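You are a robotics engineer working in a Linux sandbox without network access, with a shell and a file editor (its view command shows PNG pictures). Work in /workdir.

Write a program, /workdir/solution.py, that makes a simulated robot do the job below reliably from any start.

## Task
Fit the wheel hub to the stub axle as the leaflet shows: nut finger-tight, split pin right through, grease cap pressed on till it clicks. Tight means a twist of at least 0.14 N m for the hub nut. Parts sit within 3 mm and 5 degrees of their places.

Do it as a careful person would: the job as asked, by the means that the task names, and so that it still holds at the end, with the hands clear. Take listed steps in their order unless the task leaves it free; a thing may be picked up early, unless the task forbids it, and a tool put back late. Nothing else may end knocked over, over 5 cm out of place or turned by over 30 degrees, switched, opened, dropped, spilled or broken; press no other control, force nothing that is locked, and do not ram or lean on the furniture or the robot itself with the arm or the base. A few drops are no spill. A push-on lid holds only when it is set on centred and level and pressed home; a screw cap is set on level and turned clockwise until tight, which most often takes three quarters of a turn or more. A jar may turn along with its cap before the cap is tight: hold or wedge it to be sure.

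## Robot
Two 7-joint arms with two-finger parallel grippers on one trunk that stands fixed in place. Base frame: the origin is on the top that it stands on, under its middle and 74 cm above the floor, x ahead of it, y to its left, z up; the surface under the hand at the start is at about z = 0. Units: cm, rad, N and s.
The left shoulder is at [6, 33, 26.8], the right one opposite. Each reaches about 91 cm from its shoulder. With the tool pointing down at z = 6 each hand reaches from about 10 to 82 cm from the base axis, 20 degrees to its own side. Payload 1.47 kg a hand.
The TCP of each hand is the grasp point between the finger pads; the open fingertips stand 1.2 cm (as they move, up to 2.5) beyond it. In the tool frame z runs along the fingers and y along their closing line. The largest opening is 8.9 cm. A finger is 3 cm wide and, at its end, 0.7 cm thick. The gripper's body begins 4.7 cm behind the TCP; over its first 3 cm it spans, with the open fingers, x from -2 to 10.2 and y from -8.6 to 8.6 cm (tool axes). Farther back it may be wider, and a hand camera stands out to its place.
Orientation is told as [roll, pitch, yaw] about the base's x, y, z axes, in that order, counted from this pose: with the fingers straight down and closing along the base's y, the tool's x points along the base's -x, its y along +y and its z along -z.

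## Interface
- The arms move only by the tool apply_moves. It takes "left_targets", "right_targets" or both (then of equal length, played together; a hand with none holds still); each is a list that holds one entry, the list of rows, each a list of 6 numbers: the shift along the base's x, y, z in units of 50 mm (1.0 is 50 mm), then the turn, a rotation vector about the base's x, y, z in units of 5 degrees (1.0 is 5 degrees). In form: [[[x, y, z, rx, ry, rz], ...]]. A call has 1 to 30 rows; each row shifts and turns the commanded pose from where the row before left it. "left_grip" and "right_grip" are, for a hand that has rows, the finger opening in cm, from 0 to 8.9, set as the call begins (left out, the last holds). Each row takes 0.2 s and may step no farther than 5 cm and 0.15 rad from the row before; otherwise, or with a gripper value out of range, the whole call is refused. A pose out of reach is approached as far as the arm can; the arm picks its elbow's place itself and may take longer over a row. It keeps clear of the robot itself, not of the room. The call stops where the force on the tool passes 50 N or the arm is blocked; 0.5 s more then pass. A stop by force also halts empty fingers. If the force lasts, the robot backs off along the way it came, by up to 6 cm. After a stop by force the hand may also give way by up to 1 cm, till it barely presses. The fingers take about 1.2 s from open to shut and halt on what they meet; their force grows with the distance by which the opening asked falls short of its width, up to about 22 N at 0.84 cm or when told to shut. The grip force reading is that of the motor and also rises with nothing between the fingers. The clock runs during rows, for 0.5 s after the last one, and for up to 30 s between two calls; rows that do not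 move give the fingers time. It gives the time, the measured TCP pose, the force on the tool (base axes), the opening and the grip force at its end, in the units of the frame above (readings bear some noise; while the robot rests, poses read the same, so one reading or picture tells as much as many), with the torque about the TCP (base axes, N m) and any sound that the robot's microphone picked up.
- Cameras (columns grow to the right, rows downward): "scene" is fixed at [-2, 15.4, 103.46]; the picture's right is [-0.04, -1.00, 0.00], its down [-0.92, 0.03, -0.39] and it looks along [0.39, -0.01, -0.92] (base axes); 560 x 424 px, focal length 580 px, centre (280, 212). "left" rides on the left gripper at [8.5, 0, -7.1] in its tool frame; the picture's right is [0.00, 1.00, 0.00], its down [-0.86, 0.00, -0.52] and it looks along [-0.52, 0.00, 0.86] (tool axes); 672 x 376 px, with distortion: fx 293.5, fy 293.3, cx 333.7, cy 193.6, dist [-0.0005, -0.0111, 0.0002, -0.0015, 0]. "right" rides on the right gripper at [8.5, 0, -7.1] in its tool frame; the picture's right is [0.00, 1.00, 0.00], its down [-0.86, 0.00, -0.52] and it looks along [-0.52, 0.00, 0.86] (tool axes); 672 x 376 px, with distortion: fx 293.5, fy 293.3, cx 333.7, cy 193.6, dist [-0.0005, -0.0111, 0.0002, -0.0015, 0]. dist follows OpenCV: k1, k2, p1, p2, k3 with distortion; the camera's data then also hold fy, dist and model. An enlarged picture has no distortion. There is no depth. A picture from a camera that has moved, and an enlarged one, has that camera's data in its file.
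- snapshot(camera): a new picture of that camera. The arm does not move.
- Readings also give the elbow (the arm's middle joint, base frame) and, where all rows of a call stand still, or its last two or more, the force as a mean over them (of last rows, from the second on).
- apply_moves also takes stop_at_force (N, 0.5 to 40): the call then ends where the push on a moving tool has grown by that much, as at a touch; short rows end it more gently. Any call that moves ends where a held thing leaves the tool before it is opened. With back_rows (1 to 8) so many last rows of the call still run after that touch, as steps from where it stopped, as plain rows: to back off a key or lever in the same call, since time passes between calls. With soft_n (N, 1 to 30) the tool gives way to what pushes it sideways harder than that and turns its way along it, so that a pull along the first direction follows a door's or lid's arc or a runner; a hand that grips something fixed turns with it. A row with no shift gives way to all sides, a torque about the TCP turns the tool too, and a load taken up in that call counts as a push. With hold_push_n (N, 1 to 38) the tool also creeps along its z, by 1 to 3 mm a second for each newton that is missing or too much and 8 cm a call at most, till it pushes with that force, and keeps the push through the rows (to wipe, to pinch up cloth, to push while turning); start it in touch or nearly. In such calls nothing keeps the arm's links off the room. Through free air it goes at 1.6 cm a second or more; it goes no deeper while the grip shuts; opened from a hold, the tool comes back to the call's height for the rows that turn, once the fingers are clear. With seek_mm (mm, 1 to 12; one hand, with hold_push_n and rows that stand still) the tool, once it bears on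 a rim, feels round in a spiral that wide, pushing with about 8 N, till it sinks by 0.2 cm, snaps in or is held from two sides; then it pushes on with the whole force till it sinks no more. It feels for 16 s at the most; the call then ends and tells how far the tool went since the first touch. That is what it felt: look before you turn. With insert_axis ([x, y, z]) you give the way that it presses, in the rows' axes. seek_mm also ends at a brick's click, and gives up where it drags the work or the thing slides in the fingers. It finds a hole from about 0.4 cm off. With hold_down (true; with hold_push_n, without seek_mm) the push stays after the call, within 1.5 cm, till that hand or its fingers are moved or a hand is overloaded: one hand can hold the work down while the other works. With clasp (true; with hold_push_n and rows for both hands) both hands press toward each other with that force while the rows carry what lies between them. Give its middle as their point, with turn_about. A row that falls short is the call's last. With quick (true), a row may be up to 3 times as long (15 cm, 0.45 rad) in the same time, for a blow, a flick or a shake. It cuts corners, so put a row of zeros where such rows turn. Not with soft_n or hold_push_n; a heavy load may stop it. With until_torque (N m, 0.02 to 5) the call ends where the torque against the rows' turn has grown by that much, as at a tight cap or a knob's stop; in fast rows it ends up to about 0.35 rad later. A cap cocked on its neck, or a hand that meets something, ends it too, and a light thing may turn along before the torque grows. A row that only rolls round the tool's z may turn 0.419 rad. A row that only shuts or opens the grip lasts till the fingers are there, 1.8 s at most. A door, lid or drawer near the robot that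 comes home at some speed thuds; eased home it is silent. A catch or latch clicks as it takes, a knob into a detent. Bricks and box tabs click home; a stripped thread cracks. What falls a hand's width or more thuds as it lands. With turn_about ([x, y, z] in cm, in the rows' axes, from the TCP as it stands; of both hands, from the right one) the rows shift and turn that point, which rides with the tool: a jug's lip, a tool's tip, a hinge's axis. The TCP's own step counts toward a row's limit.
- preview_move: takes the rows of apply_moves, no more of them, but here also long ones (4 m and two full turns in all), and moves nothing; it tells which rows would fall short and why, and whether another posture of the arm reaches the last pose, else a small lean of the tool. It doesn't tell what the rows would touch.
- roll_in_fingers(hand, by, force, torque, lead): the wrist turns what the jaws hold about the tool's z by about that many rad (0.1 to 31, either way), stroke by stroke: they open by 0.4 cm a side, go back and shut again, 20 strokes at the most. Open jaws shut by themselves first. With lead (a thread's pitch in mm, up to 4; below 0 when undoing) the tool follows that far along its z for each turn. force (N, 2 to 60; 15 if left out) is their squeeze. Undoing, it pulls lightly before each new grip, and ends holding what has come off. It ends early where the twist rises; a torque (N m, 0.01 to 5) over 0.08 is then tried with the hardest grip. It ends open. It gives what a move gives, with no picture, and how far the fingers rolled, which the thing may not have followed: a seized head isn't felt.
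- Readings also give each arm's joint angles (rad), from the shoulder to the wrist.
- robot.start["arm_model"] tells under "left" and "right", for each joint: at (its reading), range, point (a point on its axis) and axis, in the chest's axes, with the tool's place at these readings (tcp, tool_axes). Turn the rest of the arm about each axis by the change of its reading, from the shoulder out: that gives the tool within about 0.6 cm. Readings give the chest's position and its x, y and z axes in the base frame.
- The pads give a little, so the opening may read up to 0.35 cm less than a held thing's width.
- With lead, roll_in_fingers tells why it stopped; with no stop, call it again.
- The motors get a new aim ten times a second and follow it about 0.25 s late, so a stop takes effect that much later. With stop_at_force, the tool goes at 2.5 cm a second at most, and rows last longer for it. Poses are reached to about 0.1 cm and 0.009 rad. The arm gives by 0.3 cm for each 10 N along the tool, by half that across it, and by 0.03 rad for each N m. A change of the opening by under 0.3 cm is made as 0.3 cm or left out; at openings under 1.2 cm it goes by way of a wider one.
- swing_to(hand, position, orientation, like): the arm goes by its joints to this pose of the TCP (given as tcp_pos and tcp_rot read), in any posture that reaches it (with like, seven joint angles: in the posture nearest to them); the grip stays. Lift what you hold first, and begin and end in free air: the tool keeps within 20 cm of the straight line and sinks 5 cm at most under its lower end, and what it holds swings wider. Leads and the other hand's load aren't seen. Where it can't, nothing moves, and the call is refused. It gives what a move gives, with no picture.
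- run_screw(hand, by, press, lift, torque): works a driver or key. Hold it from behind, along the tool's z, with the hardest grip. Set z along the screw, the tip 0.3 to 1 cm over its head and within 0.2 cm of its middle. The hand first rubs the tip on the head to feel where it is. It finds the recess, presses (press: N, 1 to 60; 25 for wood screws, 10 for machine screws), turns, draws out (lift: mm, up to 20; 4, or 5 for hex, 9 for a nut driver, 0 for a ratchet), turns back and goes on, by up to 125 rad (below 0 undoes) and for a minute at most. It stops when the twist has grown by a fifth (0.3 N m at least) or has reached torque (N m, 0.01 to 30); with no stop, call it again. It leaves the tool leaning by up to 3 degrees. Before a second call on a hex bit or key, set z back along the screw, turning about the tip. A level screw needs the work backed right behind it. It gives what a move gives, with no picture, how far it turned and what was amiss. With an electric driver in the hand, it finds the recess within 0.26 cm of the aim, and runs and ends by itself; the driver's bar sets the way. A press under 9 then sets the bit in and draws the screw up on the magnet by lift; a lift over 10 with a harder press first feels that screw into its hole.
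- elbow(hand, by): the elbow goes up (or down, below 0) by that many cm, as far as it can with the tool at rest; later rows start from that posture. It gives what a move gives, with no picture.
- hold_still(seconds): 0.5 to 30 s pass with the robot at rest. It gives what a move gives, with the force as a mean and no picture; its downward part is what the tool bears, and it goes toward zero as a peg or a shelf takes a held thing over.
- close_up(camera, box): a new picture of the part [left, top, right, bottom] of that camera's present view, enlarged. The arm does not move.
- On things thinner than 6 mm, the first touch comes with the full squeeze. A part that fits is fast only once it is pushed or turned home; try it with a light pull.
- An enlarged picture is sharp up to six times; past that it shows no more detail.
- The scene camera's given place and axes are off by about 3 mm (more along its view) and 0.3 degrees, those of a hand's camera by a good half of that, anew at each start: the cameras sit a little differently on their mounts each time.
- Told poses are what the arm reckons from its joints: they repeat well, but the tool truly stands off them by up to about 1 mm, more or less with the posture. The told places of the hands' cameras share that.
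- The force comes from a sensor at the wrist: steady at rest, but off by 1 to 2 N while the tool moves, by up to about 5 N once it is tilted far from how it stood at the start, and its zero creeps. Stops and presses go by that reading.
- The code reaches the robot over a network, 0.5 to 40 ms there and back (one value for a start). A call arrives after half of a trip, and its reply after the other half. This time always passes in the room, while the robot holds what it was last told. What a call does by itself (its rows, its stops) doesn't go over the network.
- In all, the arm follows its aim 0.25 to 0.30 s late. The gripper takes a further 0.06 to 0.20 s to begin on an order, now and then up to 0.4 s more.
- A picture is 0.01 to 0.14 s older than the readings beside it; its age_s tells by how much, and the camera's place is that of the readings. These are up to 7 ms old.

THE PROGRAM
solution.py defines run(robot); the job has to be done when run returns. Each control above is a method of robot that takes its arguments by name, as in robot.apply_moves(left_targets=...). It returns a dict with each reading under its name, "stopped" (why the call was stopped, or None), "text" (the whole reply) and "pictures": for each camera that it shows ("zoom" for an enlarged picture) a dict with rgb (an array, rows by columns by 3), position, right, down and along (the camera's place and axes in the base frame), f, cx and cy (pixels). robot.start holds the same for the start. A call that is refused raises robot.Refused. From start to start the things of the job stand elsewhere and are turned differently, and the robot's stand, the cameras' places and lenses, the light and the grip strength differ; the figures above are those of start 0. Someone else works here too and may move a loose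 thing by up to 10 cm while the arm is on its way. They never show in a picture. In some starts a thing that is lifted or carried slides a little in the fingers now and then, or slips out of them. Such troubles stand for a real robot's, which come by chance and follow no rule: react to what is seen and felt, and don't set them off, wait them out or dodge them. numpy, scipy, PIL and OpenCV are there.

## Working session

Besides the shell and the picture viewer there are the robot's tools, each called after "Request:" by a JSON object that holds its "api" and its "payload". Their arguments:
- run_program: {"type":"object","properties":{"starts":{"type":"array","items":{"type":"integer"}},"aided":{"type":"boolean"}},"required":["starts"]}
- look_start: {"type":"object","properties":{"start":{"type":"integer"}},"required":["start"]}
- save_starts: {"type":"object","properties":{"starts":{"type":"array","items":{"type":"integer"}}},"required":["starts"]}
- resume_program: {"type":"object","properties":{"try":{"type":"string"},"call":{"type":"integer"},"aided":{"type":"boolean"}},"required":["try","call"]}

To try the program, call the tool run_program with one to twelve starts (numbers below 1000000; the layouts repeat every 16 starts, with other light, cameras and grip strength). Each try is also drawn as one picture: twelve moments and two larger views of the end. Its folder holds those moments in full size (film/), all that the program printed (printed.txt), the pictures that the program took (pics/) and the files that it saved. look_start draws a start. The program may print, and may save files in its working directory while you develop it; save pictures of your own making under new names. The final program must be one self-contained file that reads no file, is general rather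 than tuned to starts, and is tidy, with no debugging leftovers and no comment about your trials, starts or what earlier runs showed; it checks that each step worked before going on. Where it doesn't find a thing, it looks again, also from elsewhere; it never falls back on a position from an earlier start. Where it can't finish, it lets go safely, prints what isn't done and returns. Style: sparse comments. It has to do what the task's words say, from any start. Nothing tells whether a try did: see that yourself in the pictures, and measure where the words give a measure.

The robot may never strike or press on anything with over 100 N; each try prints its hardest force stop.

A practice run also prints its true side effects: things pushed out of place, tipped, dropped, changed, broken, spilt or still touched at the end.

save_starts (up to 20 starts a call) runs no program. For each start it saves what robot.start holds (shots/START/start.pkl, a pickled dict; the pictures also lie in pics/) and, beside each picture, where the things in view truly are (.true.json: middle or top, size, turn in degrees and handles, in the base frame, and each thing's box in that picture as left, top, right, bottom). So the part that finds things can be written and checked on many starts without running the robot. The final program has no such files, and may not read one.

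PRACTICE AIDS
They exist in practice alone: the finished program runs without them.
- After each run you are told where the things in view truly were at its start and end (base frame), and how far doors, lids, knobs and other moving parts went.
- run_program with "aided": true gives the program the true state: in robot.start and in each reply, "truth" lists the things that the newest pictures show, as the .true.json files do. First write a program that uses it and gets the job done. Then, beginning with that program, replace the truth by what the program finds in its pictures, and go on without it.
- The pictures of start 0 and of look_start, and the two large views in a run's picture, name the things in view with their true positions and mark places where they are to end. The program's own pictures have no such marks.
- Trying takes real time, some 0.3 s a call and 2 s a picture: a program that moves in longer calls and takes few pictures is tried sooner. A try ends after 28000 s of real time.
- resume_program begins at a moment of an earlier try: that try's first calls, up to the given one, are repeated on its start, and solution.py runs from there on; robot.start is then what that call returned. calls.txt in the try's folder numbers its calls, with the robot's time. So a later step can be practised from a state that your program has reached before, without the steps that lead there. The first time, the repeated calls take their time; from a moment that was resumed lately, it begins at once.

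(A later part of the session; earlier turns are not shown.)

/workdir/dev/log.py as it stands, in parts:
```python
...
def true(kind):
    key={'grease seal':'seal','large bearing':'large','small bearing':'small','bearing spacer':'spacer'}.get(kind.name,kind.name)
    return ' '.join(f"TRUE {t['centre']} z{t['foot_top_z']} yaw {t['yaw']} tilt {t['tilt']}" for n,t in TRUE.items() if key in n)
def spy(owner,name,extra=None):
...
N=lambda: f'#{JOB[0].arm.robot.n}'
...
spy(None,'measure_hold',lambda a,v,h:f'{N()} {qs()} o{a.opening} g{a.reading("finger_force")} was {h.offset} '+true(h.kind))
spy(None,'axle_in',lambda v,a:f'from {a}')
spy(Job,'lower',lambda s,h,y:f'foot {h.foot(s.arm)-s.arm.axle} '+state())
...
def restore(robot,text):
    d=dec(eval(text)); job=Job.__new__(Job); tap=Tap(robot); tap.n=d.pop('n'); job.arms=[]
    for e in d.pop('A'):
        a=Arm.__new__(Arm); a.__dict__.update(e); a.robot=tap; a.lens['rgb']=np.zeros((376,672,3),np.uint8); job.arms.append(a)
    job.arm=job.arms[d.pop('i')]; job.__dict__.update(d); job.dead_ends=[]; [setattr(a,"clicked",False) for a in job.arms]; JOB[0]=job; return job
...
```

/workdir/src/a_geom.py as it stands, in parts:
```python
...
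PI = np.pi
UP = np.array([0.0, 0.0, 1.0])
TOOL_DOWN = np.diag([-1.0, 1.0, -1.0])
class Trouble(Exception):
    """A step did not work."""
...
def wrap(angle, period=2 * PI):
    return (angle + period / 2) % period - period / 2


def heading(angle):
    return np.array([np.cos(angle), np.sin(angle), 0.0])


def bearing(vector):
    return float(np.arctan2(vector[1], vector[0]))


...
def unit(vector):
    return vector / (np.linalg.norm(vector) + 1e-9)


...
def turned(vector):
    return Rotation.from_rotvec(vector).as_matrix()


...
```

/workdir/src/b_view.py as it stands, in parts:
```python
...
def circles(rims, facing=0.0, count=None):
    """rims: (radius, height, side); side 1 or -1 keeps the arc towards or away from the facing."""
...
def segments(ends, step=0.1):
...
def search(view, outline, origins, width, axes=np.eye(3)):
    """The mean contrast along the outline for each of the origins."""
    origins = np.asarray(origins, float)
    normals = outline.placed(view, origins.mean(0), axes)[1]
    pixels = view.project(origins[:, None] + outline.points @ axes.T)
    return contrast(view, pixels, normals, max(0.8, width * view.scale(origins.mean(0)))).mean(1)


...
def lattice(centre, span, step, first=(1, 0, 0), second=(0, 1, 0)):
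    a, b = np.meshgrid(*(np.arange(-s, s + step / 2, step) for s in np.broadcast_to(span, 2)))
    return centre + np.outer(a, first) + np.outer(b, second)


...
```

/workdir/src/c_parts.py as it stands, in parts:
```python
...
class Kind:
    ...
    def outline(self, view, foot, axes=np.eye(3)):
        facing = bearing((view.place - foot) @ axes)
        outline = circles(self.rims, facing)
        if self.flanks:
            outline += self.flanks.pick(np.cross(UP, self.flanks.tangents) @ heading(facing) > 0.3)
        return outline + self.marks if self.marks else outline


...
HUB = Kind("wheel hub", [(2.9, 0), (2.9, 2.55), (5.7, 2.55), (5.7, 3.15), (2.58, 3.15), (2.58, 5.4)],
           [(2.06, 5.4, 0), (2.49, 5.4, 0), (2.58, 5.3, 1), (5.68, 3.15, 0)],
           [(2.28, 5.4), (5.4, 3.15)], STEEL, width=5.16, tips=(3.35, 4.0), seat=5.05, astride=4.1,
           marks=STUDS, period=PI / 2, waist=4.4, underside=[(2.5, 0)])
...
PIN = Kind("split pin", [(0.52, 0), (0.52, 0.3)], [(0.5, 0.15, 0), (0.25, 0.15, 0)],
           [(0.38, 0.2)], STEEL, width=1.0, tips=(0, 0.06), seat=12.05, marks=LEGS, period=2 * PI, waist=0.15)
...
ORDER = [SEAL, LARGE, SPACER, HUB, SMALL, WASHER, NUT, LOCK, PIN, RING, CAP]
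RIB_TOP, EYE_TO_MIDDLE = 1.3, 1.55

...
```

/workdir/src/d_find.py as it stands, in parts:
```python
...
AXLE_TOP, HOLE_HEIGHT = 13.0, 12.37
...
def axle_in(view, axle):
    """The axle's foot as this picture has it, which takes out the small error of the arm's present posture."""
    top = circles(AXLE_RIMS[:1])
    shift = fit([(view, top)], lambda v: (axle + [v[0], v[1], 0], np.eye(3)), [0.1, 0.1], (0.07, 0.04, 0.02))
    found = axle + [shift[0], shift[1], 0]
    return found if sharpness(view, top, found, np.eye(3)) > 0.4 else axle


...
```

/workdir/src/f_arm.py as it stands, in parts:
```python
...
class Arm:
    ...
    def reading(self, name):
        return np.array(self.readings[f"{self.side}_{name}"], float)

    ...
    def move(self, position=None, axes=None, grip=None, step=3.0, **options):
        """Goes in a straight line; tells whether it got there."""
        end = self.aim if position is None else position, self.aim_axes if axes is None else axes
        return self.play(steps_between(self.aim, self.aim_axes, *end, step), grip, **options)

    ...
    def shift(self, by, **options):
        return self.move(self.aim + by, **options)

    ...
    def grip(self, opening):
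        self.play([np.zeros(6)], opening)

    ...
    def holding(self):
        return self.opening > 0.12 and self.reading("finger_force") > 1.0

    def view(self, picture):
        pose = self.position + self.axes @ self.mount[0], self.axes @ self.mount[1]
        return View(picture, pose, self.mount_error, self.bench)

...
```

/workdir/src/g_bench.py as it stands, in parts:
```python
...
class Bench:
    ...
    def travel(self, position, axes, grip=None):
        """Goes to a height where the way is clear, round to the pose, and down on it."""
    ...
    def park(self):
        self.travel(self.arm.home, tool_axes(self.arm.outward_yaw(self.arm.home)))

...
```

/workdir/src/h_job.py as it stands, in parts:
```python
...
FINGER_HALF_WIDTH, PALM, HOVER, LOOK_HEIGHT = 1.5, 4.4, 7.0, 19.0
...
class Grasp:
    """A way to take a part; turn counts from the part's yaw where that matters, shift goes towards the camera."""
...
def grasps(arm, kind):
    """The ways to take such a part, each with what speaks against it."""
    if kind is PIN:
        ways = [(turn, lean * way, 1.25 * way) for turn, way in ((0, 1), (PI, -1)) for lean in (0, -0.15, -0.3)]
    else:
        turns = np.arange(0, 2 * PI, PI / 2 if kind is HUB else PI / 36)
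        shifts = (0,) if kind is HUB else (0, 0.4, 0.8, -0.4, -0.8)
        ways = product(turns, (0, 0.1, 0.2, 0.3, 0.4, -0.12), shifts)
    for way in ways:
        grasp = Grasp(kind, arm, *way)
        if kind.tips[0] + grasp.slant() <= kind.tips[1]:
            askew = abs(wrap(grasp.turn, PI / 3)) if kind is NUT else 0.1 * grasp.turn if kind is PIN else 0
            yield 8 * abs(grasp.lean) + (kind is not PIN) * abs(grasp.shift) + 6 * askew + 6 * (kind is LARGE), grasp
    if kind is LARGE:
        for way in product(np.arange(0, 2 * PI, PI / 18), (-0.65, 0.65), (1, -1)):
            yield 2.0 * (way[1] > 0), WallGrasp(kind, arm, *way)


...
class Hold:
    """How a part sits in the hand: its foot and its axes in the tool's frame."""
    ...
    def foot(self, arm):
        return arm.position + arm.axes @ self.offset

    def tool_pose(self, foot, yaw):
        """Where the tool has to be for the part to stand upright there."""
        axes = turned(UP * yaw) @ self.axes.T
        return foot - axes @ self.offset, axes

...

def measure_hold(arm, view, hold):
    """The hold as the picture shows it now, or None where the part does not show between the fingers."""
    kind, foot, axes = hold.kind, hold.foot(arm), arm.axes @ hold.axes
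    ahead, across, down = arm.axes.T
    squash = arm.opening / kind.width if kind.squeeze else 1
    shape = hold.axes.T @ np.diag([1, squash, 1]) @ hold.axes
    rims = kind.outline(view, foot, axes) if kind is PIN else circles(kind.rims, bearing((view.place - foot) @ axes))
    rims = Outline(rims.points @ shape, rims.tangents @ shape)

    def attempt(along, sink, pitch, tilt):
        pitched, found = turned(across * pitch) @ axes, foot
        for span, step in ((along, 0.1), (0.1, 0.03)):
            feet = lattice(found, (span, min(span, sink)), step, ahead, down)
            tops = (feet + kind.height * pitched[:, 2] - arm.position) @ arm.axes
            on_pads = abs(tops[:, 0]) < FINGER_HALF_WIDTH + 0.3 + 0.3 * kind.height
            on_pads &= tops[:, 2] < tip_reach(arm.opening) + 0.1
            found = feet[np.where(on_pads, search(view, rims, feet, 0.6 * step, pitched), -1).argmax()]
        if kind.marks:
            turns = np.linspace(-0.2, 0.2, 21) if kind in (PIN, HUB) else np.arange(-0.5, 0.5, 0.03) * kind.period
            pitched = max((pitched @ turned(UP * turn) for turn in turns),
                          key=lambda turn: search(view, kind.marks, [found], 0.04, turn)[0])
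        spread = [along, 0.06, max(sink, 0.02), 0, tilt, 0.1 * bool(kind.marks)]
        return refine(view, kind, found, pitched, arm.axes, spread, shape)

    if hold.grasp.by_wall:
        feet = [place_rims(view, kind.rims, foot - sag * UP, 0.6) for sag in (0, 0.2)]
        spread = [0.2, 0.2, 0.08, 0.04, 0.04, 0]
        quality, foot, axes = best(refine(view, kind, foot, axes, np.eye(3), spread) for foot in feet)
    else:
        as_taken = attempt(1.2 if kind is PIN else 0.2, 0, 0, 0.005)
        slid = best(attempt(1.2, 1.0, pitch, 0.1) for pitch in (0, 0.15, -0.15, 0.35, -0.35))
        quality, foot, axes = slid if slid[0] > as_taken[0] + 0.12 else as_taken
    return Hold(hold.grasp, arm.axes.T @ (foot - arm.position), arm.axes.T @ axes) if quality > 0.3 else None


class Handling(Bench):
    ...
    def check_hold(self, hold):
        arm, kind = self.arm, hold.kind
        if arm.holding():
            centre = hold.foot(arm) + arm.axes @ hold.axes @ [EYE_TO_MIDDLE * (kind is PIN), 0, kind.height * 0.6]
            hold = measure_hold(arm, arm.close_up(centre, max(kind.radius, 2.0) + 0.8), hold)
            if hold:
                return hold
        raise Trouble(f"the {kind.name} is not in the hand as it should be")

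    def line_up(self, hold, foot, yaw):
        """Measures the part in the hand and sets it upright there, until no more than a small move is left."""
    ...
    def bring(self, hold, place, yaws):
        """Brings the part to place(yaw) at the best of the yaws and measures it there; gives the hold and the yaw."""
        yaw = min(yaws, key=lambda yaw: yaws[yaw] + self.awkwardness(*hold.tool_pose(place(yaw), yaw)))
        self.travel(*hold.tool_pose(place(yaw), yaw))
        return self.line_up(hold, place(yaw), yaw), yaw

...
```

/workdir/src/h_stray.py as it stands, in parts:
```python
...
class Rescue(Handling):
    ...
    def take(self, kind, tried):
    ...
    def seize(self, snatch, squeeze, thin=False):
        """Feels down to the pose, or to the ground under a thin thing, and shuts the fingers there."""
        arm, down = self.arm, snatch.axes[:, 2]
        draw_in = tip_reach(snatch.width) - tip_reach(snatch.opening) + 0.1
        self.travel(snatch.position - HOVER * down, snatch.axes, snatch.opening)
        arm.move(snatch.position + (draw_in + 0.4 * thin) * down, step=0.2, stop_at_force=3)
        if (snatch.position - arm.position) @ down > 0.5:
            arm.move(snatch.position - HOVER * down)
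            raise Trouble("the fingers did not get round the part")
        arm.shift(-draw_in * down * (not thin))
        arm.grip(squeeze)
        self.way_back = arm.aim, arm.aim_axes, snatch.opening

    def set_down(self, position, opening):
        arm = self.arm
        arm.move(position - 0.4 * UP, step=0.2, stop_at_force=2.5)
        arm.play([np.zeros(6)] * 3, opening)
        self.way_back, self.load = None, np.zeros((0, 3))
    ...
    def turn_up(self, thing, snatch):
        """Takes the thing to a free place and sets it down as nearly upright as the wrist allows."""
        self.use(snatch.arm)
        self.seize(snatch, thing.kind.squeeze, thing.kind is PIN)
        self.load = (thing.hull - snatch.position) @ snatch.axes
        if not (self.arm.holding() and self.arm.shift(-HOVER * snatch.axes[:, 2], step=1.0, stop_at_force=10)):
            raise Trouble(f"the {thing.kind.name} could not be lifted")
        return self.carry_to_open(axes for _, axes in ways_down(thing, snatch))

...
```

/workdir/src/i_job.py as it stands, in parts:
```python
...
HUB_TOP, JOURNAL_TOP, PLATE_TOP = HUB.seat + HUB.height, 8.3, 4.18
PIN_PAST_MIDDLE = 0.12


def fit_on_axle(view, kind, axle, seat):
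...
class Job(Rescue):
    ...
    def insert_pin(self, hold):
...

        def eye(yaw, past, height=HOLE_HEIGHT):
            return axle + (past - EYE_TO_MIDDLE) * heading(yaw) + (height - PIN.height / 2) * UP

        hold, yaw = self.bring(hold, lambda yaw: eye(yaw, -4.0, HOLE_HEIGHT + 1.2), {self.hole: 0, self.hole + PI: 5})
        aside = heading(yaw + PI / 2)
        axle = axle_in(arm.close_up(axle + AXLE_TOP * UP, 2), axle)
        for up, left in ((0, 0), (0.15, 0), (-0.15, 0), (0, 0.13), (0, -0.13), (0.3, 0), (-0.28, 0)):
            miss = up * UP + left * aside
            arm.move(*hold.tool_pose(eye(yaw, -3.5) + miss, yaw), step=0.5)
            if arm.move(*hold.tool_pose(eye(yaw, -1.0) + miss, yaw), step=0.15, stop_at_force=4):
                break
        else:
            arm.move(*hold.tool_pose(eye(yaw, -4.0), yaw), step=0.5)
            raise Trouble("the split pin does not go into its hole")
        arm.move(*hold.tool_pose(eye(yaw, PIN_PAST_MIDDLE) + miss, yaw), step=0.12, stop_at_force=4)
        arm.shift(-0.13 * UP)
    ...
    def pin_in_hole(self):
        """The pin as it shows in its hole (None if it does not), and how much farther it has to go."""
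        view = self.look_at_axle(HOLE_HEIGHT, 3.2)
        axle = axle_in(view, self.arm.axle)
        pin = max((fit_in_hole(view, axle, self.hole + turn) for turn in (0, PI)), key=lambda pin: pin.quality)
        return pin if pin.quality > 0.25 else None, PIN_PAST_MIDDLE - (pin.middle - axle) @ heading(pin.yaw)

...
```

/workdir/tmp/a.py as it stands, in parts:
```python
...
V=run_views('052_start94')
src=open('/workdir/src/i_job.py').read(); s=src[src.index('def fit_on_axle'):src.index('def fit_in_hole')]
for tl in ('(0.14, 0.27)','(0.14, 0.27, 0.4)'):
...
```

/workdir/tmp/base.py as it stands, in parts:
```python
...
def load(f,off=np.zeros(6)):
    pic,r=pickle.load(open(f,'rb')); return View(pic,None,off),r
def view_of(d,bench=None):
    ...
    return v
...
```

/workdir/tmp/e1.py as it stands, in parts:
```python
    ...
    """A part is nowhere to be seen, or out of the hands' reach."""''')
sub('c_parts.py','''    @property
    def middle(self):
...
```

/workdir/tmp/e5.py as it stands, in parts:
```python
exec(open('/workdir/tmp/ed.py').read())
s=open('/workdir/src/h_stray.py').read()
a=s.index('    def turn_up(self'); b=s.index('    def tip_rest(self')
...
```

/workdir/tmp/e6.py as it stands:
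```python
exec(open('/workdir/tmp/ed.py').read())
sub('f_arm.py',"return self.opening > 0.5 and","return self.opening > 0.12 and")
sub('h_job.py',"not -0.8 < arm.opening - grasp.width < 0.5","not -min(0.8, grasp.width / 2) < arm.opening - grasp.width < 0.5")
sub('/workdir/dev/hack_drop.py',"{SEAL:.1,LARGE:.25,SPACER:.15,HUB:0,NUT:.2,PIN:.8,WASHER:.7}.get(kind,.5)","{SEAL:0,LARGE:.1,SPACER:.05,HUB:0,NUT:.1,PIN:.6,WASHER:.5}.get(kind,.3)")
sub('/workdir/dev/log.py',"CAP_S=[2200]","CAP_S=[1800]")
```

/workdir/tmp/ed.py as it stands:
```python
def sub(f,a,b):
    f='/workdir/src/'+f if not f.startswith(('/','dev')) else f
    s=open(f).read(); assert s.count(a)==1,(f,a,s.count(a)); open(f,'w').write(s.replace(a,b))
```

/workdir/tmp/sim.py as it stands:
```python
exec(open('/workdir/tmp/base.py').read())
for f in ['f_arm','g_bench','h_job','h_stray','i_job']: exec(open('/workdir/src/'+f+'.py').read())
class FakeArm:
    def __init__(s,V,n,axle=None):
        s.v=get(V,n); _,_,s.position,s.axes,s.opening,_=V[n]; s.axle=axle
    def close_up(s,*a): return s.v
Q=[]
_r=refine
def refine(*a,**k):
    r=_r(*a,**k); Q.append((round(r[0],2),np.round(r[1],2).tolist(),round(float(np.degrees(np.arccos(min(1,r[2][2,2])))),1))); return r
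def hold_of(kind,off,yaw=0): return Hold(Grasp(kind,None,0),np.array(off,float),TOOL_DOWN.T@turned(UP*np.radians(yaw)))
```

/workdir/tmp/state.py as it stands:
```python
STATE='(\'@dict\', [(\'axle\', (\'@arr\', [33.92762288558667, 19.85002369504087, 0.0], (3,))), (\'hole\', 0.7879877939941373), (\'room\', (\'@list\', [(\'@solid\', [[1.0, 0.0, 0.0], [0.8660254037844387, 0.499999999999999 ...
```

View /workdir/tmp/m.png

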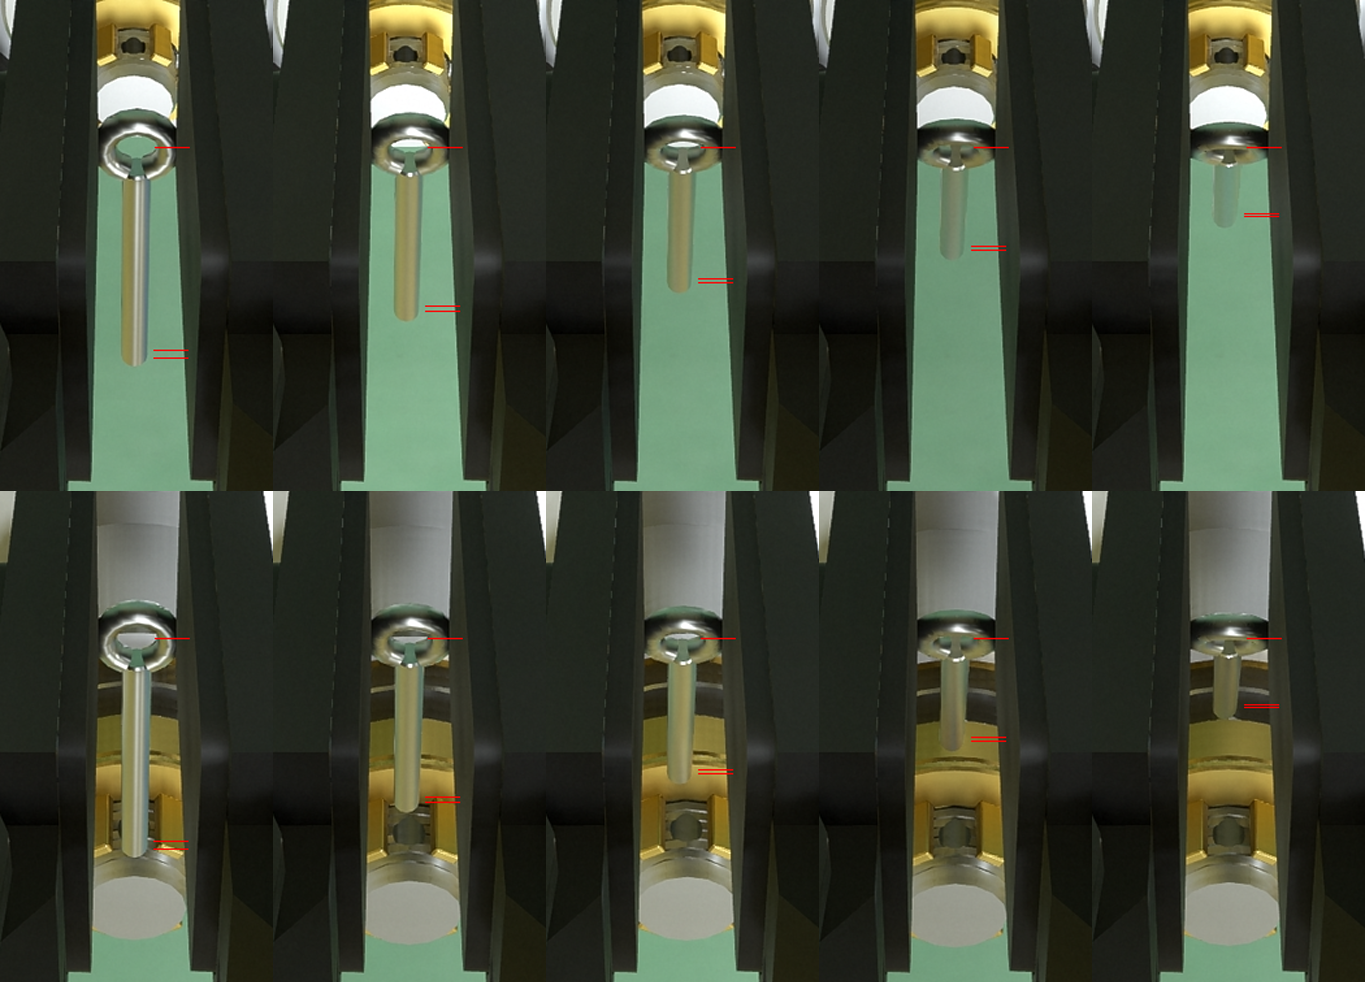

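```bash
cd /workdir && cat > tmp/pinm.py <<'E'
exec(open('/workdir/tmp/sim.py').read())
INFO=[]
def measure_pin(arm, view, hold):
    """As measure_hold for the pin, which only swings about its eye: the end of its shank tells how far."""
    eye, axes = hold.foot(arm) + PIN.height / 2 * UP, arm.axes @ hold.axes
    pitch, yaw = lattice(np.zeros(3), (0.6, 0.2), 0.01)[:, :2].T
    shanks = SHANK * np.c_[np.cos(pitch) * np.cos(yaw), np.sin(yaw), np.sin(pitch) * np.cos(yaw)] @ axes.T
    sight = unit(eye + SHANK * axes[:, 0] - view.place)
    across = unit(np.cross(sight, axes[:, 0]))
    facing = np.c_[np.cross(across, sight), across, sight]
    sides = segments([[(-0.15, side, 0), (0.15, side, 0)] for side in (-0.15, 0.15)])
    along = np.mean([search(view, sides, eye + share * shanks, 0.03, facing) for share in (0.3, 0.5, 0.7, 0.9)], axis=0)
    end = search(view, circles([(0.15, 0, 1)], count=24), eye + shanks, 0.03, facing)
    beyond = search(view, sides, eye + shanks + 0.4 * facing[:, 0], 0.03, facing)
    i = np.argmax(along + end - beyond - 0.1 * np.abs(pitch))
    moved = (shanks[i] - SHANK * axes[:, 0]) @ facing[:, 0]
    INFO[:]=[np.degrees(pitch[i]),np.degrees(yaw[i]),along[i],end[i],beyond[i],moved]
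    return None
SHANK=3.47
class A: pass
P=pickle.load(open(glob.glob('/workdir/runs/067*/pin.pkl')[0],'rb'))
for e in sorted(P,key=lambda e:-e['h']):
    v=view_of(dict(e['d'],rgb=e['rgb']),e['bench']); a=A(); a.position,a.axes,a.opening=e['p'],e['ax'],e['o']
    t=time.time(); measure_pin(a,v,Hold(Grasp(PIN,None,0),e['off'],e['haxes']))
    print(e['h'],e['true']['tilt'],e['true']['yaw'],np.round(INFO,2),round(time.time()-t,2))
for d in pickle.load(open('/workdir/tmp/pinset.pkl','rb')):
    if d['run'][:3] in('057','058'): continue
    a=FakeArm(d['V'],d['n']); off,p,y=d['first']
    # as-taken axes in the tool frame
    hx=TOOL_DOWN.T@turned(UP*np.radians(y)); hx=turned([0,np.radians(-p),0])@hx
    if abs(np.degrees(np.arctan2(hx[0,2],-hx[2,2]))-p)>0.5: hx=turned([0,np.radians(2*p),0])@hx
    measure_pin(a,a.v,Hold(Grasp(PIN,None,0),off,hx))
    W=a.axes@hx@turned([0,-np.radians(INFO[0]),0])@turned(UP*np.radians(INFO[1]))
    print(d['run'],d['n'],int(y),'true',min(d['tilt'],180-d['tilt']),'got %.0f'%np.degrees(np.arcsin(W[2,0])),'yaw err %.1f'%np.degrees(wrap(bearing(W[:,0])-np.radians(d['yaw']),PI)),np.round(INFO,2))
E
python3 tmp/pinm.py | sed 's/  */ /g'
```

```text
7.0 0 -135.0 [ 0. -1.15 0.56 0.53 0.02 0. ] 0.02
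7.0 10 -136.0 [-9.74 -0.57 0.61 0.59 0.03 -0.5 ] 0.02
7.0 16 -136.0 [-16.04 -0.57 0.57 0.54 0.04 -0.85] 0.02
7.0 23 -136.0 [33.23 11.46 0.28 0.7 0. 1.13] 0.02
7.0 30 -136.0 [33.23 11.46 0.25 0.71 0. 1.13] 0.02
1.2 0 -136.0 [ 0.57 -0.57 0.74 0.72 0.16 0.03] 0.02
1.2 10 -136.0 [-9.17 -0.57 0.7 0.77 0.33 -0.47] 0.02
1.2 16 -136.0 [33.23 11.46 0.44 0.71 0. 1.13] 0.02
1.2 23 -136.0 [-20.63 -1.15 0.63 0.59 0.11 -1.12] 0.02
1.2 30 -136.0 [-29.79 -0.57 0.67 0.63 0.16 -1.66] 0.02
037_start33 421 0 true 4.0 got -0 yaw err -0.1 [-0.57 0. 0.72 0.66 0.11 -0.03]
037_start35 354 0 true 0.0 got 1 yaw err 0.4 [0.57 0.57 0.76 0.74 0.08 0.03]
037_start36 351 0 true 0.0 got 0 yaw err 0.3 [ 0.57 -1.15 0.72 0.62 0.08 0.03]
037_start40 288 0 true 0.0 got 1 yaw err 0.7 [0.57 1.72 0.71 0.61 0.06 0.03]
037_start40 290 0 true 0.0 got 1 yaw err 0.0 [1.15 1.72 0.73 0.68 0.11 0.05]
037_start44 317 0 true 1.0 got -0 yaw err 0.1 [ 0. 5.16 0.67 0.57 0.14 -0.01]
037_start44 319 0 true 1.0 got -1 yaw err -0.5 [-0.57 5.16 0.7 0.76 0.16 -0.04]
037_start46 493 -180 true 0.0 got -6 yaw err 0.3 [-5.73 1.15 0.62 0.76 0.32 0.11]
037_start47 341 0 true 1.0 got 1 yaw err 0.3 [ 0.57 -0.57 0.76 0.65 0.08 0.03]
043_start48 311 0 true 0.0 got -0 yaw err -0.8 [ 0. -0.57 0.76 0.65 0.07 -0. ]
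043_start52 319 0 true 0.0 got 1 yaw err 0.5 [1.15 0.57 0.7 0.53 0.07 0.06]
043_start53 302 0 true 0.0 got 1 yaw err 0.2 [1.15 0. 0.7 0.62 0.06 0.06]
043_start54 317 0 true 0.0 got -0 yaw err 0.0 [0. 0. 0.74 0.68 0.12 0. ]
043_start55 423 179 true 0.0 got -5 yaw err 0.1 [-5.16 0. 0.59 0.63 0.21 0.11]
043_start56 342 0 true 0.0 got 0 yaw err -0.5 [0. 0.57 0.74 0.65 0.1 0. ]
043_start57 301 0 true 0.0 got 1 yaw err -0.1 [0.57 1.15 0.75 0.59 0.08 0.03]
043_start59 450 0 true 0.0 got -0 yaw err 0.2 [ 0. 1.15 0.73 0.61 0.07 -0. ]
044_start48 291 0 true 0.0 got 0 yaw err 0.3 [0.57 1.72 0.76 0.7 0.15 0.03]
044_start49 329 0 true 0.0 got -1 yaw err -0.2 [-0.57 0.57 0.71 0.65 0.07 -0.03]
044_start50 315 0 true 1.0 got 1 yaw err -0.4 [ 1.15 -1.15 0.7 0.58 0.07 0.05]
044_start52 304 0 true 0.0 got 33 yaw err -12.2 [ 33.23 -10.31 0.41 0.77 0. 1.18]
044_start59 340 0 true 1.0 got -0 yaw err 0.7 [-0.57 -0.57 0.71 0.58 0.08 -0.03]
044_start60 297 0 true 0.0 got 0 yaw err 0.1 [ 0.57 -1.15 0.69 0.59 0.11 0.03]
044_start61 322 0 true 1.0 got 3 yaw err -1.3 [ 2.86 -1.15 0.7 0.57 0.03 0.14]
044_start62 347 -179 true 0.0 got -1 yaw err 0.4 [-1.15 -0.57 0.59 0.73 0.2 0.02]
044_start63 335 0 true 0.0 got 1 yaw err -0.9 [1.15 0. 0.74 0.68 0.07 0.06]
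044_start64 318 0 true 0.0 got 0 yaw err -0.0 [ 0.57 -1.72 0.77 0.7 0.08 0.03]
044_start64 320 0 true 0.0 got -0 yaw err -0.2 [ 0. -1.72 0.77 0.76 0.18 -0. ]
044_start65 335 0 true 1.0 got 1 yaw err -1.3 [ 1.15 -1.15 0.74 0.7 0.08 0.06]
047_start75 1283 0 true 2.0 got 1 yaw err 0.0 [0.57 1.15 0.73 0.78 0.14 0.02]
047_start80 1470 -179 true 1.0 got -3 yaw err -0.4 [-3.44 -1.15 0.76 0.63 0.12 0.07]
049_start83 420 0 true 1.0 got -0 yaw err 0.4 [ 0. 0.57 0.7 0.76 0.24 -0. ]
049_start85 930 0 true 2.0 got -2 yaw err -0.0 [-2.29 0. 0.73 0.82 0.33 -0.1 ]
049_start86 523 -180 true 1.0 got 1 yaw err -0.1 [ 0.57 1.15 0.66 0.67 0.16 -0.01]
049_start87 646 0 true 12.0 got -10 yaw err -0.9 [-10.31 -2.29 0.63 0.73 0.21 -0.54]
049_start87 648 0 true 7.0 got 8 yaw err -0.2 [-10.89 -1.72 0.64 0.57 0.03 -0.57]
049_start89 510 0 true 1.0 got 1 yaw err -0.2 [ 1.15 -1.72 0.74 0.56 0.07 0.05]
052_start68 436 0 true 0.0 got 1 yaw err 0.3 [0.57 0. 0.76 0.72 0.13 0.03]
052_start92 441 0 true 1.0 got 1 yaw err -0.2 [ 0.57 -1.15 0.74 0.63 0.08 0.03]
052_start93 390 0 true 0.0 got -0 yaw err -0.7 [ 0. -0.57 0.73 0.63 0.08 -0. ]
052_start94 580 179 true 1.0 got -3 yaw err 0.3 [-2.86 -0.57 0.6 0.87 0.01 0.09]
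052_start95 611 179 true 1.0 got -2 yaw err -0.2 [-2.29 -1.15 0.63 0.66 0.34 0.04]
052_start97 361 0 true 0.0 got 3 yaw err -0.6 [ 2.86 -0.57 0.72 0.52 0.02 0.14]
052_start99 476 0 true 1.0 got 34 yaw err 3.1 [34.38 10.31 0.48 0.67 0. 1.19]
052_start99 478 0 true 1.0 got 34 yaw err 4.1 [34.38 10.89 0.53 0.61 0.04 1.19]
052_start99 480 0 true 22.0 got 2 yaw err -8.0 [-21.2 8.02 0.65 0.55 0.14 -1.17]
052_start99 520 179 true 1.0 got 0 yaw err -1.0 [ 0.57 -2.86 0.56 0.72 0.22 -0.02]
052_start99 522 179 true 1.0 got -1 yaw err -0.8 [-0.57 -2.86 0.55 0.61 0.15 0.01]
053_start100 493 180 true 0.0 got -0 yaw err 0.3 [-0.57 -1.15 0.58 0.68 0.17 0.01]
053_start101 490 0 true 0.0 got 1 yaw err 0.1 [ 0.57 -1.15 0.74 0.64 0.1 0.03]
053_start102 449 0 true 0.0 got -0 yaw err 0.2 [0. 0. 0.75 0.72 0.12 0. ]
053_start103 350 -179 true 0.0 got -2 yaw err 1.2 [-1.72 2.29 0.58 0.73 0.19 0.05]
053_start104 375 0 true 0.0 got 1 yaw err 0.4 [0.57 0. 0.73 0.64 0.11 0.03]
053_start105 332 0 true 0.0 got 1 yaw err -0.1 [ 1.15 -1.72 0.79 0.69 0.09 0.06]
053_start105 334 0 true 0.0 got 1 yaw err -0.3 [ 1.15 -1.72 0.76 0.7 0.12 0.06]
053_start106 319 0 true 0.0 got 1 yaw err 0.5 [0.57 0.57 0.74 0.68 0.08 0.03]
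053_start107 320 0 true 0.0 got 1 yaw err -0.2 [1.15 0.57 0.7 0.66 0.1 0.06]
053_start108 312 0 true 0.0 got 0 yaw err -0.6 [ 0.57 -1.15 0.69 0.55 0.06 0.03]
053_start109 362 0 true 0.0 got 1 yaw err -0.3 [0.57 0.57 0.73 0.68 0.12 0.03]
053_start110 320 -179 true 0.0 got -2 yaw err -0.2 [-2.29 -1.15 0.61 0.8 0.24 0.05]
053_start111 660 0 true 1.0 got 1 yaw err 0.4 [0.57 0. 0.75 0.68 0.1 0.03]
055_start112 422 0 true 0.0 got 1 yaw err 0.7 [ 1.15 -1.15 0.76 0.66 0.12 0.06]
055_start112 424 0 true 0.0 got 1 yaw err 0.4 [ 1.15 -1.15 0.75 0.68 0.08 0.06]
055_start112 426 0 true 6.0 got -5 yaw err -0.1 [ 0.57 -1.15 0.76 0.7 0.13 0.03]
055_start112 466 0 true 2.0 got 9 yaw err 0.0 [8.59 1.15 0.74 0.58 0.04 0.35]
055_start113 364 0 true 0.0 got 1 yaw err 0.2 [1.15 1.15 0.74 0.67 0.11 0.06]
055_start115 366 0 true 0.0 got 2 yaw err 0.1 [ 1.72 -1.15 0.69 0.53 0.03 0.09]
055_start116 365 0 true 0.0 got 1 yaw err 0.1 [ 0.57 -1.72 0.75 0.65 0.13 0.03]
055_start116 367 0 true 0.0 got 1 yaw err 0.1 [ 0.57 -1.72 0.74 0.75 0.18 0.03]
063_start124 384 0 true 0.0 got 1 yaw err -0.7 [ 1.15 -2.29 0.74 0.57 0.06 0.06]
063_start124 386 0 true 0.0 got 1 yaw err -0.4 [ 0.57 -2.29 0.73 0.67 0.1 0.03]
063_start125 510 0 true 0.0 got 0 yaw err 0.5 [ 0. -0.57 0.71 0.61 0.08 0. ]
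063_start126 332 179 true 1.0 got -2 yaw err -1.1 [-1.72 0. 0.6 0.78 0.18 0.04]
063_start127 326 0 true 0.0 got 1 yaw err -0.3 [ 1.15 -2.29 0.67 0.51 0.08 0.05]
063_start128 304 0 true 0.0 got 1 yaw err -0.1 [0.57 0. 0.76 0.67 0.1 0.03]
063_start129 373 0 true 0.0 got 0 yaw err 0.3 [0.57 0. 0.74 0.71 0.1 0.03]
063_start130 372 0 true 0.0 got 1 yaw err 0.5 [1.15 2.29 0.71 0.69 0.1 0.05]
063_start130 374 0 true 0.0 got 1 yaw err -0.0 [1.15 2.29 0.71 0.67 0.12 0.05]
063_start131 343 0 true 0.0 got 1 yaw err 0.4 [1.15 1.15 0.75 0.73 0.15 0.06]
063_start131 345 0 true 1.0 got -0 yaw err -0.2 [1.15 0.57 0.73 0.56 0.05 0.06]
063_start131 347 0 true 3.0 got 3 yaw err -0.1 [0.57 0.57 0.75 0.77 0.15 0.03]
063_start132 327 0 true 0.0 got 0 yaw err -0.4 [0.57 0.57 0.74 0.65 0.08 0.03]
063_start133 286 0 true 1.0 got 0 yaw err 0.2 [ 0.57 -1.15 0.73 0.58 0.07 0.03]
063_start134 290 0 true 9.0 got -8 yaw err 0.1 [-8.59 1.15 0.7 0.79 0.28 -0.44]
063_start134 292 0 true 2.0 got 2 yaw err -0.2 [-9.74 0.57 0.65 0.52 0.05 -0.51]
063_start134 294 0 true 3.0 got 3 yaw err -0.9 [-9.74 0. 0.64 0.51 0.06 -0.51]
063_start134 387 -179 true 0.0 got 5 yaw err -0.3 [ 4.58 -0.57 0.66 0.56 0.24 -0.12]
063_start136 409 0 true 16.0 got 4 yaw err 0.8 [4.01 1.72 0.55 0.61 0.02 0.19]
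063_start136 411 0 true 5.0 got 5 yaw err -0.2 [-15.47 1.15 0.61 0.6 0.04 -0.83]
063_start136 413 0 true 5.0 got 5 yaw err 1.5 [-16.04 2.29 0.63 0.53 0.07 -0.87]
063_start136 529 -180 true 1.0 got -7 yaw err 1.0 [-6.88 8.02 0.69 0.78 0.34 0.11]
063_start136 531 -180 true 1.0 got -3 yaw err 0.3 [-3.44 7.45 0.74 0.72 0. 0.05]
063_start136 533 -180 true 20.0 got -49 yaw err 5.7 [-30.37 9.17 0.71 0.84 0.01 0.2 ]
063_start136 667 0 true 0.0 got 1 yaw err 0.5 [0.57 1.15 0.7 0.63 0.11 0.03]
```

```bash
cd /workdir && python3 - <<'E'
exec(open('tmp/ed.py').read())
sub('h_job.py','''def measure_hold(arm, view, hold):
    """The hold as the picture shows it now, or None where the part does not show between the fingers."""
    kind, foot, axes = hold.kind, hold.foot(arm), arm.axes @ hold.axes
    ahead, across, down = arm.axes.T
    squash = arm.opening / kind.width if kind.squeeze else 1
    shape = hold.axes.T @ np.diag([1, squash, 1]) @ hold.axes
    rims = kind.outline(view, foot, axes) if kind is PIN else circles(kind.rims, bearing((view.place - foot) @ axes))
''','''def measure_pin(arm, view, hold):
    """As measure_hold for the pin, which only swings about its eye: the end of its shank tells how far it droops."""
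    eye, axes = hold.foot(arm) + PIN.height / 2 * UP, arm.axes @ hold.axes
    droop, yaw, _ = lattice(np.array([0.22, 0, 0]), (0.38, 0.18), 0.01).T
    shanks = SHANK * np.c_[np.cos(droop) * np.cos(yaw), np.sin(yaw), -np.sin(droop) * np.cos(yaw)] @ axes.T
    sight = unit(eye + SHANK * axes[:, 0] - view.place)
    across = unit(np.cross(sight, axes[:, 0]))
    facing = np.c_[np.cross(across, sight), across, sight]

    def seen(outline, share, further=0.0):
        return search(view, outline, eye + share * shanks + further * facing[:, 0], 0.03, facing)

    sides = segments([[(-0.15, side, 0), (0.15, side, 0)] for side in (-0.15, 0.15)])
    along = np.mean([seen(sides, share) for share in (0.3, 0.5, 0.7, 0.9)], axis=0)
    ending = seen(circles([(0.15, 0, 1)], count=24), 1) - seen(sides, 1, 0.4)
    likeliest = np.argmax(along * (0.2 + ending) - 0.05 * np.abs(droop))
    shortened = (SHANK * axes[:, 0] - shanks[likeliest]) @ facing[:, 0]
    plain = abs(shortened) > 0.15 and ending[likeliest] > 0.3 and not hold.grasp.turn
    swing = turned([0, droop[likeliest] * plain, 0]) @ turned(UP * yaw[likeliest])
    return Hold(hold.grasp, hold.offset, hold.axes @ swing) if along[likeliest] > 0.3 else None


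def measure_hold(arm, view, hold):
    """The hold as the picture shows it now, or None where the part does not show between the fingers."""
    kind, foot, axes = hold.kind, hold.foot(arm), arm.axes @ hold.axes
    ahead, across, down = arm.axes.T
    squash = arm.opening / kind.width if kind.squeeze else 1
    shape = hold.axes.T @ np.diag([1, squash, 1]) @ hold.axes
    rims = circles(kind.rims, bearing((view.place - foot) @ axes))
''')
sub('h_job.py','''np.linspace(-0.2, 0.2, 21) if kind in (PIN, HUB) else''','''np.linspace(-0.2, 0.2, 21) if kind is HUB else''')
sub('h_job.py','''attempt(1.2 if kind is PIN else 0.2, 0, 0, 0.005)''','''attempt(0.2, 0, 0, 0.005)''')
sub('h_job.py','''            hold = measure_hold(arm, arm.close_up(centre, max(kind.radius, 2.0) + 0.8), hold)
''','''            view = arm.close_up(centre, max(kind.radius, 2.0) + 0.8)
            hold = (measure_pin if kind is PIN else measure_hold)(arm, view, hold)
''')
sub('h_job.py','''else 0.1 * grasp.turn if kind is PIN else 0''','''else 0.14 * grasp.turn if kind is PIN else 0''')
sub('c_parts.py','''RIB_TOP, EYE_TO_MIDDLE = 1.3, 1.55''','''RIB_TOP, EYE_TO_MIDDLE, SHANK = 1.3, 1.55, 3.5''')
E
cat > tmp/pinm.py <<'E'
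exec(open('/workdir/tmp/sim.py').read())
class A: pass
def rep(a,h):
    if h is None: return 'NONE',99,99
    W=a.axes@h.axes; return '',np.degrees(np.arcsin(W[2,0])),bearing(W[:,0])
for f in sorted(glob.glob('/workdir/runs/*/pin.pkl')):
  P=pickle.load(open(f,'rb'))
  for e in sorted(P,key=lambda e:-e['h']):
    v=view_of(dict(e['d'],rgb=e['rgb']),e['bench']); a=A(); a.position,a.axes,a.opening=e['p'],e['ax'],e['o']
    s,p,y=rep(a,measure_pin(a,v,Hold(Grasp(PIN,None,0),e['off'],e['haxes'])))
    print(f[14:26],e['h'],e['true']['tilt'],s,'got %.1f yaw err %.1f'%(p,np.degrees(wrap(y-np.radians(e['true']['yaw']),PI))))
for d in pickle.load(open('/workdir/tmp/pinset.pkl','rb')):
    if d['run'][:3] in('057','058'): continue
    a=FakeArm(d['V'],d['n']); off,p,y=d['first']
    hx=TOOL_DOWN.T@turned(UP*np.radians(y)); hx=turned([0,np.radians(-p),0])@hx
    if abs(np.degrees(np.arctan2(hx[0,2],-hx[2,2]))-p)>0.5: hx=turned([0,np.radians(2*p),0])@hx
    s,g,yy=rep(a,measure_pin(a,a.v,Hold(Grasp(PIN,None,PI*(abs(y)>90)),off,hx)))
    t=min(d['tilt'],180-d['tilt']); ye=np.degrees(wrap(yy-np.radians(d['yaw']),PI))
    if abs(abs(g)-t)>1.6 or abs(ye)>1.5 or t>3: print(d['run'],d['n'],int(y),'true',t,s,'got %.0f'%g,'yaw err %.1f'%ye)
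E
python3 tmp/pinm.py | sed 's/  */ /g'; grep -n "6 \* askew" src/h_job.py
```

```text
067_start133 7.0 0 got 0.2 yaw err 0.3
067_start133 7.0 10 got -10.0 yaw err 0.2
067_start133 7.0 16 got -16.3 yaw err 0.2
067_start133 7.0 23 got -23.2 yaw err 0.2
067_start133 7.0 30 got -30.1 yaw err 0.2
067_start133 1.2 0 got -0.3 yaw err 0.3
067_start133 1.2 10 got -10.0 yaw err 0.3
067_start133 1.2 16 got 4.9 yaw err -0.3
067_start133 1.2 23 got -22.1 yaw err -0.4
067_start133 1.2 30 got -30.1 yaw err 0.2
037_start33 421 0 true 4.0 got 0 yaw err -0.1
047_start75 1283 0 true 2.0 got 0 yaw err 0.0
049_start85 930 0 true 2.0 got 0 yaw err -0.0
049_start87 646 0 true 12.0 got -10 yaw err -0.9
049_start87 648 0 true 7.0 got 8 yaw err -0.2
052_start99 478 0 true 1.0 got 7 yaw err -10.8
052_start99 480 0 true 22.0 got 3 yaw err -8.5
055_start112 426 0 true 6.0 got -6 yaw err -0.1
055_start112 466 0 true 2.0 got 8 yaw err 0.0
063_start134 290 0 true 9.0 got -9 yaw err 0.1
063_start136 409 0 true 16.0 got 4 yaw err 0.8
063_start136 411 0 true 5.0 got 5 yaw err -0.2
063_start136 413 0 true 5.0 got 5 yaw err 1.5
063_start136 533 -180 true 20.0 got -19 yaw err 1.5
72:            yield 8 * abs(grasp.lean) + (kind is not PIN) * abs(grasp.shift) + 6 * askew + 6 * (kind is LARGE), grasp
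```

```bash
cd /workdir && python3 - <<'E'
exec(open('tmp/ed.py').read())
sub('i_job.py','''        def eye(yaw, past, height=HOLE_HEIGHT):
            return axle + (past - EYE_TO_MIDDLE) * heading(yaw) + (height - PIN.height / 2) * UP

        hold, yaw = self.bring(hold, lambda yaw: eye(yaw, -4.0, HOLE_HEIGHT + 1.2), {self.hole: 0, self.hole + PI: 5})
        aside = heading(yaw + PI / 2)
        axle = axle_in(arm.close_up(axle + AXLE_TOP * UP, 2), axle)
        for up, left in ((0, 0), (0.15, 0), (-0.15, 0), (0, 0.13), (0, -0.13), (0.3, 0), (-0.28, 0)):
            miss = up * UP + left * aside
            arm.move(*hold.tool_pose(eye(yaw, -3.5) + miss, yaw), step=0.5)
            if arm.move(*hold.tool_pose(eye(yaw, -1.0) + miss, yaw), step=0.15, stop_at_force=4):
                break
        else:
            arm.move(*hold.tool_pose(eye(yaw, -4.0), yaw), step=0.5)
            raise Trouble("the split pin does not go into its hole")
''','''        def eye(yaw, past, rise=0.0):
            return axle + (past - EYE_TO_MIDDLE) * heading(yaw) + (HOLE_HEIGHT + rise - PIN.height / 2) * UP

        hold, yaw = self.bring(hold, lambda yaw: eye(yaw, -4.0, PIN_IN_SIGHT), {self.hole: 0, self.hole + PI: 5})
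        for up, left in ((0, 0), (0, 0), (0.15, 0), (-0.15, 0), (0, 0.13), (0, -0.13), (0.3, 0), (-0.28, 0)):
            miss = up * UP + left * heading(yaw + PI / 2)
            arm.move(*hold.tool_pose(eye(yaw, -4.0, 1.2), yaw), step=1.0)
            axle = axle_in(arm.close_up(axle + AXLE_TOP * UP, 2), arm.axle)
            arm.move(*hold.tool_pose(eye(yaw, -3.5) + miss, yaw), step=0.5)
            if arm.move(*hold.tool_pose(eye(yaw, -1.0) + miss, yaw), step=0.15, stop_at_force=4):
                break
            arm.move(*hold.tool_pose(eye(yaw, -4.0) + miss, yaw), step=0.5)
            arm.shift(PIN_IN_SIGHT * UP, step=1.0)
            hold = self.line_up(hold, eye(yaw, -4.0, PIN_IN_SIGHT), yaw)
        else:
            raise Trouble("the split pin does not go into its hole")
''')
sub('i_job.py','''PIN_PAST_MIDDLE = 0.12
''','''PIN_PAST_MIDDLE = 0.12
PIN_IN_SIGHT = 7.0  # this far over its hole, the held pin shows against the bench
''')
sub('h_stray.py','''        arm.grip(squeeze)
        self.way_back = arm.aim, arm.aim_axes, snatch.opening
''','''        arm.grip(squeeze)
        if not arm.holding():
            arm.grip(snatch.opening)
            arm.move(snatch.position - HOVER * down)
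            raise Trouble("the fingers missed the part")
        self.way_back = arm.aim, arm.aim_axes, snatch.opening
''')
sub('h_stray.py','''        if not (self.arm.holding() and self.arm.shift(-HOVER * snatch.axes[:, 2], step=1.0, stop_at_force=10)):
''','''        if not self.arm.shift(-HOVER * snatch.axes[:, 2], step=1.0, stop_at_force=10):
''')
sub('/workdir/dev/log.py','''spy(None,'axle_in',''','''spy(None,'measure_pin',lambda a,v,h:f'{N()} o{a.opening} g{a.reading("finger_force")} was {h.offset} '+true(h.kind))
spy(None,'axle_in',''')
E
grep -n "def axle_in" -A16 src/*.py; grep -n "with its eye on edge" -B3 -A3 src/d_stray.py
cat > dev/pin_droop.py <<'E'


def run(robot):
    job = restore(robot, STATE)
    hold = job.take(PIN, [])
    arm = job.arm; axle = arm.axle; yaw = job.hole
    droop = DROOP
    flange = HUB.seat + 2.55
    low = axle + (-5.7 + 0.7 - 3.6) * heading(yaw)
    back = low - 2 * heading(yaw)
    job.travel(*hold.tool_pose(back + (HOLE_HEIGHT + 3) * UP, yaw))
    arm.move(*hold.tool_pose(back + (flange - 1.15) * UP, yaw), step=1.0, stop_at_force=6)
    arm.move(*hold.tool_pose(low + (flange - 1.15) * UP, yaw), step=0.5, stop_at_force=6)
    arm.move(*hold.tool_pose(low + (flange - 0.31 + 3.3 * np.sin(droop)) * UP, yaw), step=0.2)
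    arm.move(*hold.tool_pose(back + (flange - 0.45 + 3.3 * np.sin(droop)) * UP, yaw), step=0.5)
    arm.move(*hold.tool_pose(back + (HOLE_HEIGHT + 3) * UP, yaw), step=1.0)
    job.insert_pin(hold)
    print(job.pin_in_hole()[1], true(PIN))
    job.park()
DROOP = 0.3
E
dev/rs 063_start133 splitpin dev/pin_droop.py
```

```text
src/d_find.py:49:def axle_in(view, axle):
src/d_find.py-50-    """The axle's foot as this picture has it, which takes out the small error of the arm's present posture."""
src/d_find.py-51-    top = circles(AXLE_RIMS[:1])
src/d_find.py-52-    shift = fit([(view, top)], lambda v: (axle + [v[0], v[1], 0], np.eye(3)), [0.1, 0.1], (0.07, 0.04, 0.02))
src/d_find.py-53-    found = axle + [shift[0], shift[1], 0]
src/d_find.py-54-    return found if sharpness(view, top, found, np.eye(3)) > 0.4 else axle
src/d_find.py-55-
src/d_find.py-56-
src/d_find.py-57-def on_leaflet(across, up):
src/d_find.py-58-    """Points on the leaflet's face in its own frame, whose x points out of its front."""
src/d_find.py-59-    across, up = np.broadcast_arrays(across, up)
src/d_find.py-60-    ahead = LEAFLET_HALF_DEPTH - LEAFLET_LEAN * up
src/d_find.py-61-    return np.stack([ahead, LEAFLET_HALF_WIDTH * across, LEAFLET_HEIGHT * up], -1).reshape(-1, 3)
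src/d_find.py-62-
src/d_find.py-63-
src/d_find.py-64-def fit_leaflet(views, axle):
src/d_find.py-65-    """The leaflet's middle, the way that it faces, and how well it fits."""
92-        quality = np.mean([sharpness(view, outline, foot, axes) * colour(view, outline, foot[None], axes)[0]
93-                           for view, outline in sights])
94-        if kind is PIN:
95:            quality *= np.interp(abs(axes[2, 2]), [0.4, 0.8], [0.7, 1])  # with its eye on edge it looks like any straight rim
96-        if clearance(foot + hull @ axes.T, fixed) > -0.75:
97-            things.append(Thing.posed(kind, foot, axes, quality))
98-    return max(things, key=lambda thing: thing.quality)
runs/063_start133/state_splitpin.txt call 270
```

Request:
{"api": "resume_program", "payload": {"try": "063_start133", "call": 270, "aided": true}}

```text
start 133: the program ran to its end; ended at 474 s after 38 calls; force stops 0; side effects: none; picture: runs/068_start133/film.png
truly, at the start (base frame, cm): brown grease seal middle [26.1, 48.0, 0.4], turned 19.0 degrees; large taper bearing middle [44.4, 38.7, 0.8], turned 136.0 degrees; black bearing spacer middle [26.3, 36.0, 1.1], turned -104.0 degrees; wheel hub middle [49.8, 24.4, 2.7], turned 132.0 degrees; small taper bearing middle [60.0, 33.7, 0.7], turned 122.0 degrees; thrust washer middle [13.9, 8.5, 1.5], turned -114.0 degrees; slotted nut lock middle [12.4, 16.3, 0.9], turned 165.0 degrees; orange centring ring middle [40.1, 8.9, 0.5], turned 174.0 degrees; hub nut middle [37.2, 27.0, 0.5], turned -26.0 degrees; grease cap middle [24.3, 13.6, 1.9], turned -123.0 degrees; leaflet middle [54.7, -0.2, 13.3], turned -132.0 degrees; ribbed parts rest middle [12.6, 5.5, 0.7], turned -114.0 degrees
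truly, at the end (base frame, cm): wheel hub middle [33.9, 19.8, 7.8], turned 137.0 degrees; small taper bearing middle [33.9, 19.8, 9.5], turned 78.0 degrees; thrust washer middle [33.9, 19.8, 10.4], turned -69.0 degrees; slotted nut lock middle [34.0, 19.8, 11.9], turned -135.0 degrees; split pin middle [34.0, 19.9, 12.2], turned -135.0 degrees; orange centring ring middle [40.1, 8.9, 0.5], turned 174.0 degrees; grease cap middle [24.3, 13.6, 1.9], turned -123.0 degrees
0.0929350377562544 TRUE [34.0, 19.9, 12.2] z[12.0, 12.5] yaw -135.0 tilt 15
```

```bash
cd /workdir && dev/lg 068 0 9999 230
```

```text
 412.6 plan_grasp -> <left turn 0 lean 0 shift 1.25> 
 418.7 approach -> <split pin [10.83 1.42 1.3] 66.5 q0.81> <left turn 0 lean 0 shift 1.25> #274 TRUE [11.4,2.9,1.5] z[1.3,1.6] yaw -114.0 tilt 0
 422.9 #277 [10.34,0.24,3.82] F [0.0,0.3,-0.7] ['st 10: touch']
 428.9 pick -> <hold [-1.28 0. 2.52] pitch 0.1 yaw 0.2> p[10.35 0.28 10.87] F[-0.3 0. -0.7] Mz0.01 o0.96 g20.1
 447.6 measure_pin -> <hold [-1.28 0. 2.52] pitch -22.8 yaw -1.6> #292 o0.96 g20.2 was [-1.28 0. 2.52] TRUE [31.0,16.9,18.8] z[17.8,19.7] yaw -136.0 tilt 23
 448.9 measure_pin -> <hold [-1.28 0. 2.52] pitch -22.8 yaw -1.6> #294 o0.96 g19.7 was [-1.28 0. 2.52] TRUE [31.1,16.9,19.4] z[19.3,19.6] yaw -135.0 tilt 1
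 451.5 axle_in -> [33.98 19.87 0.] from [33.93 19.85 0.]
 462.5 insert_pin p[31.48 17.23 18.99] F[-0.4 0. -0.8] Mz-0.01 o1.92 g0.1
 466.1 axle_in -> [33.94 19.84 0.] from [33.93 19.85 0.]
 466.1 pin_in_hole -> <split pin [32.86 18.76 12.05] 44.6 q0.63> 0.09 #305A0.63[32.86 18.76 12.05]t1 B0.63[32.84 18.76 12.05]t1TRUE [34.0,19.9,12.2] z[12.0,12.5] yaw -135.0 tilt 15
```

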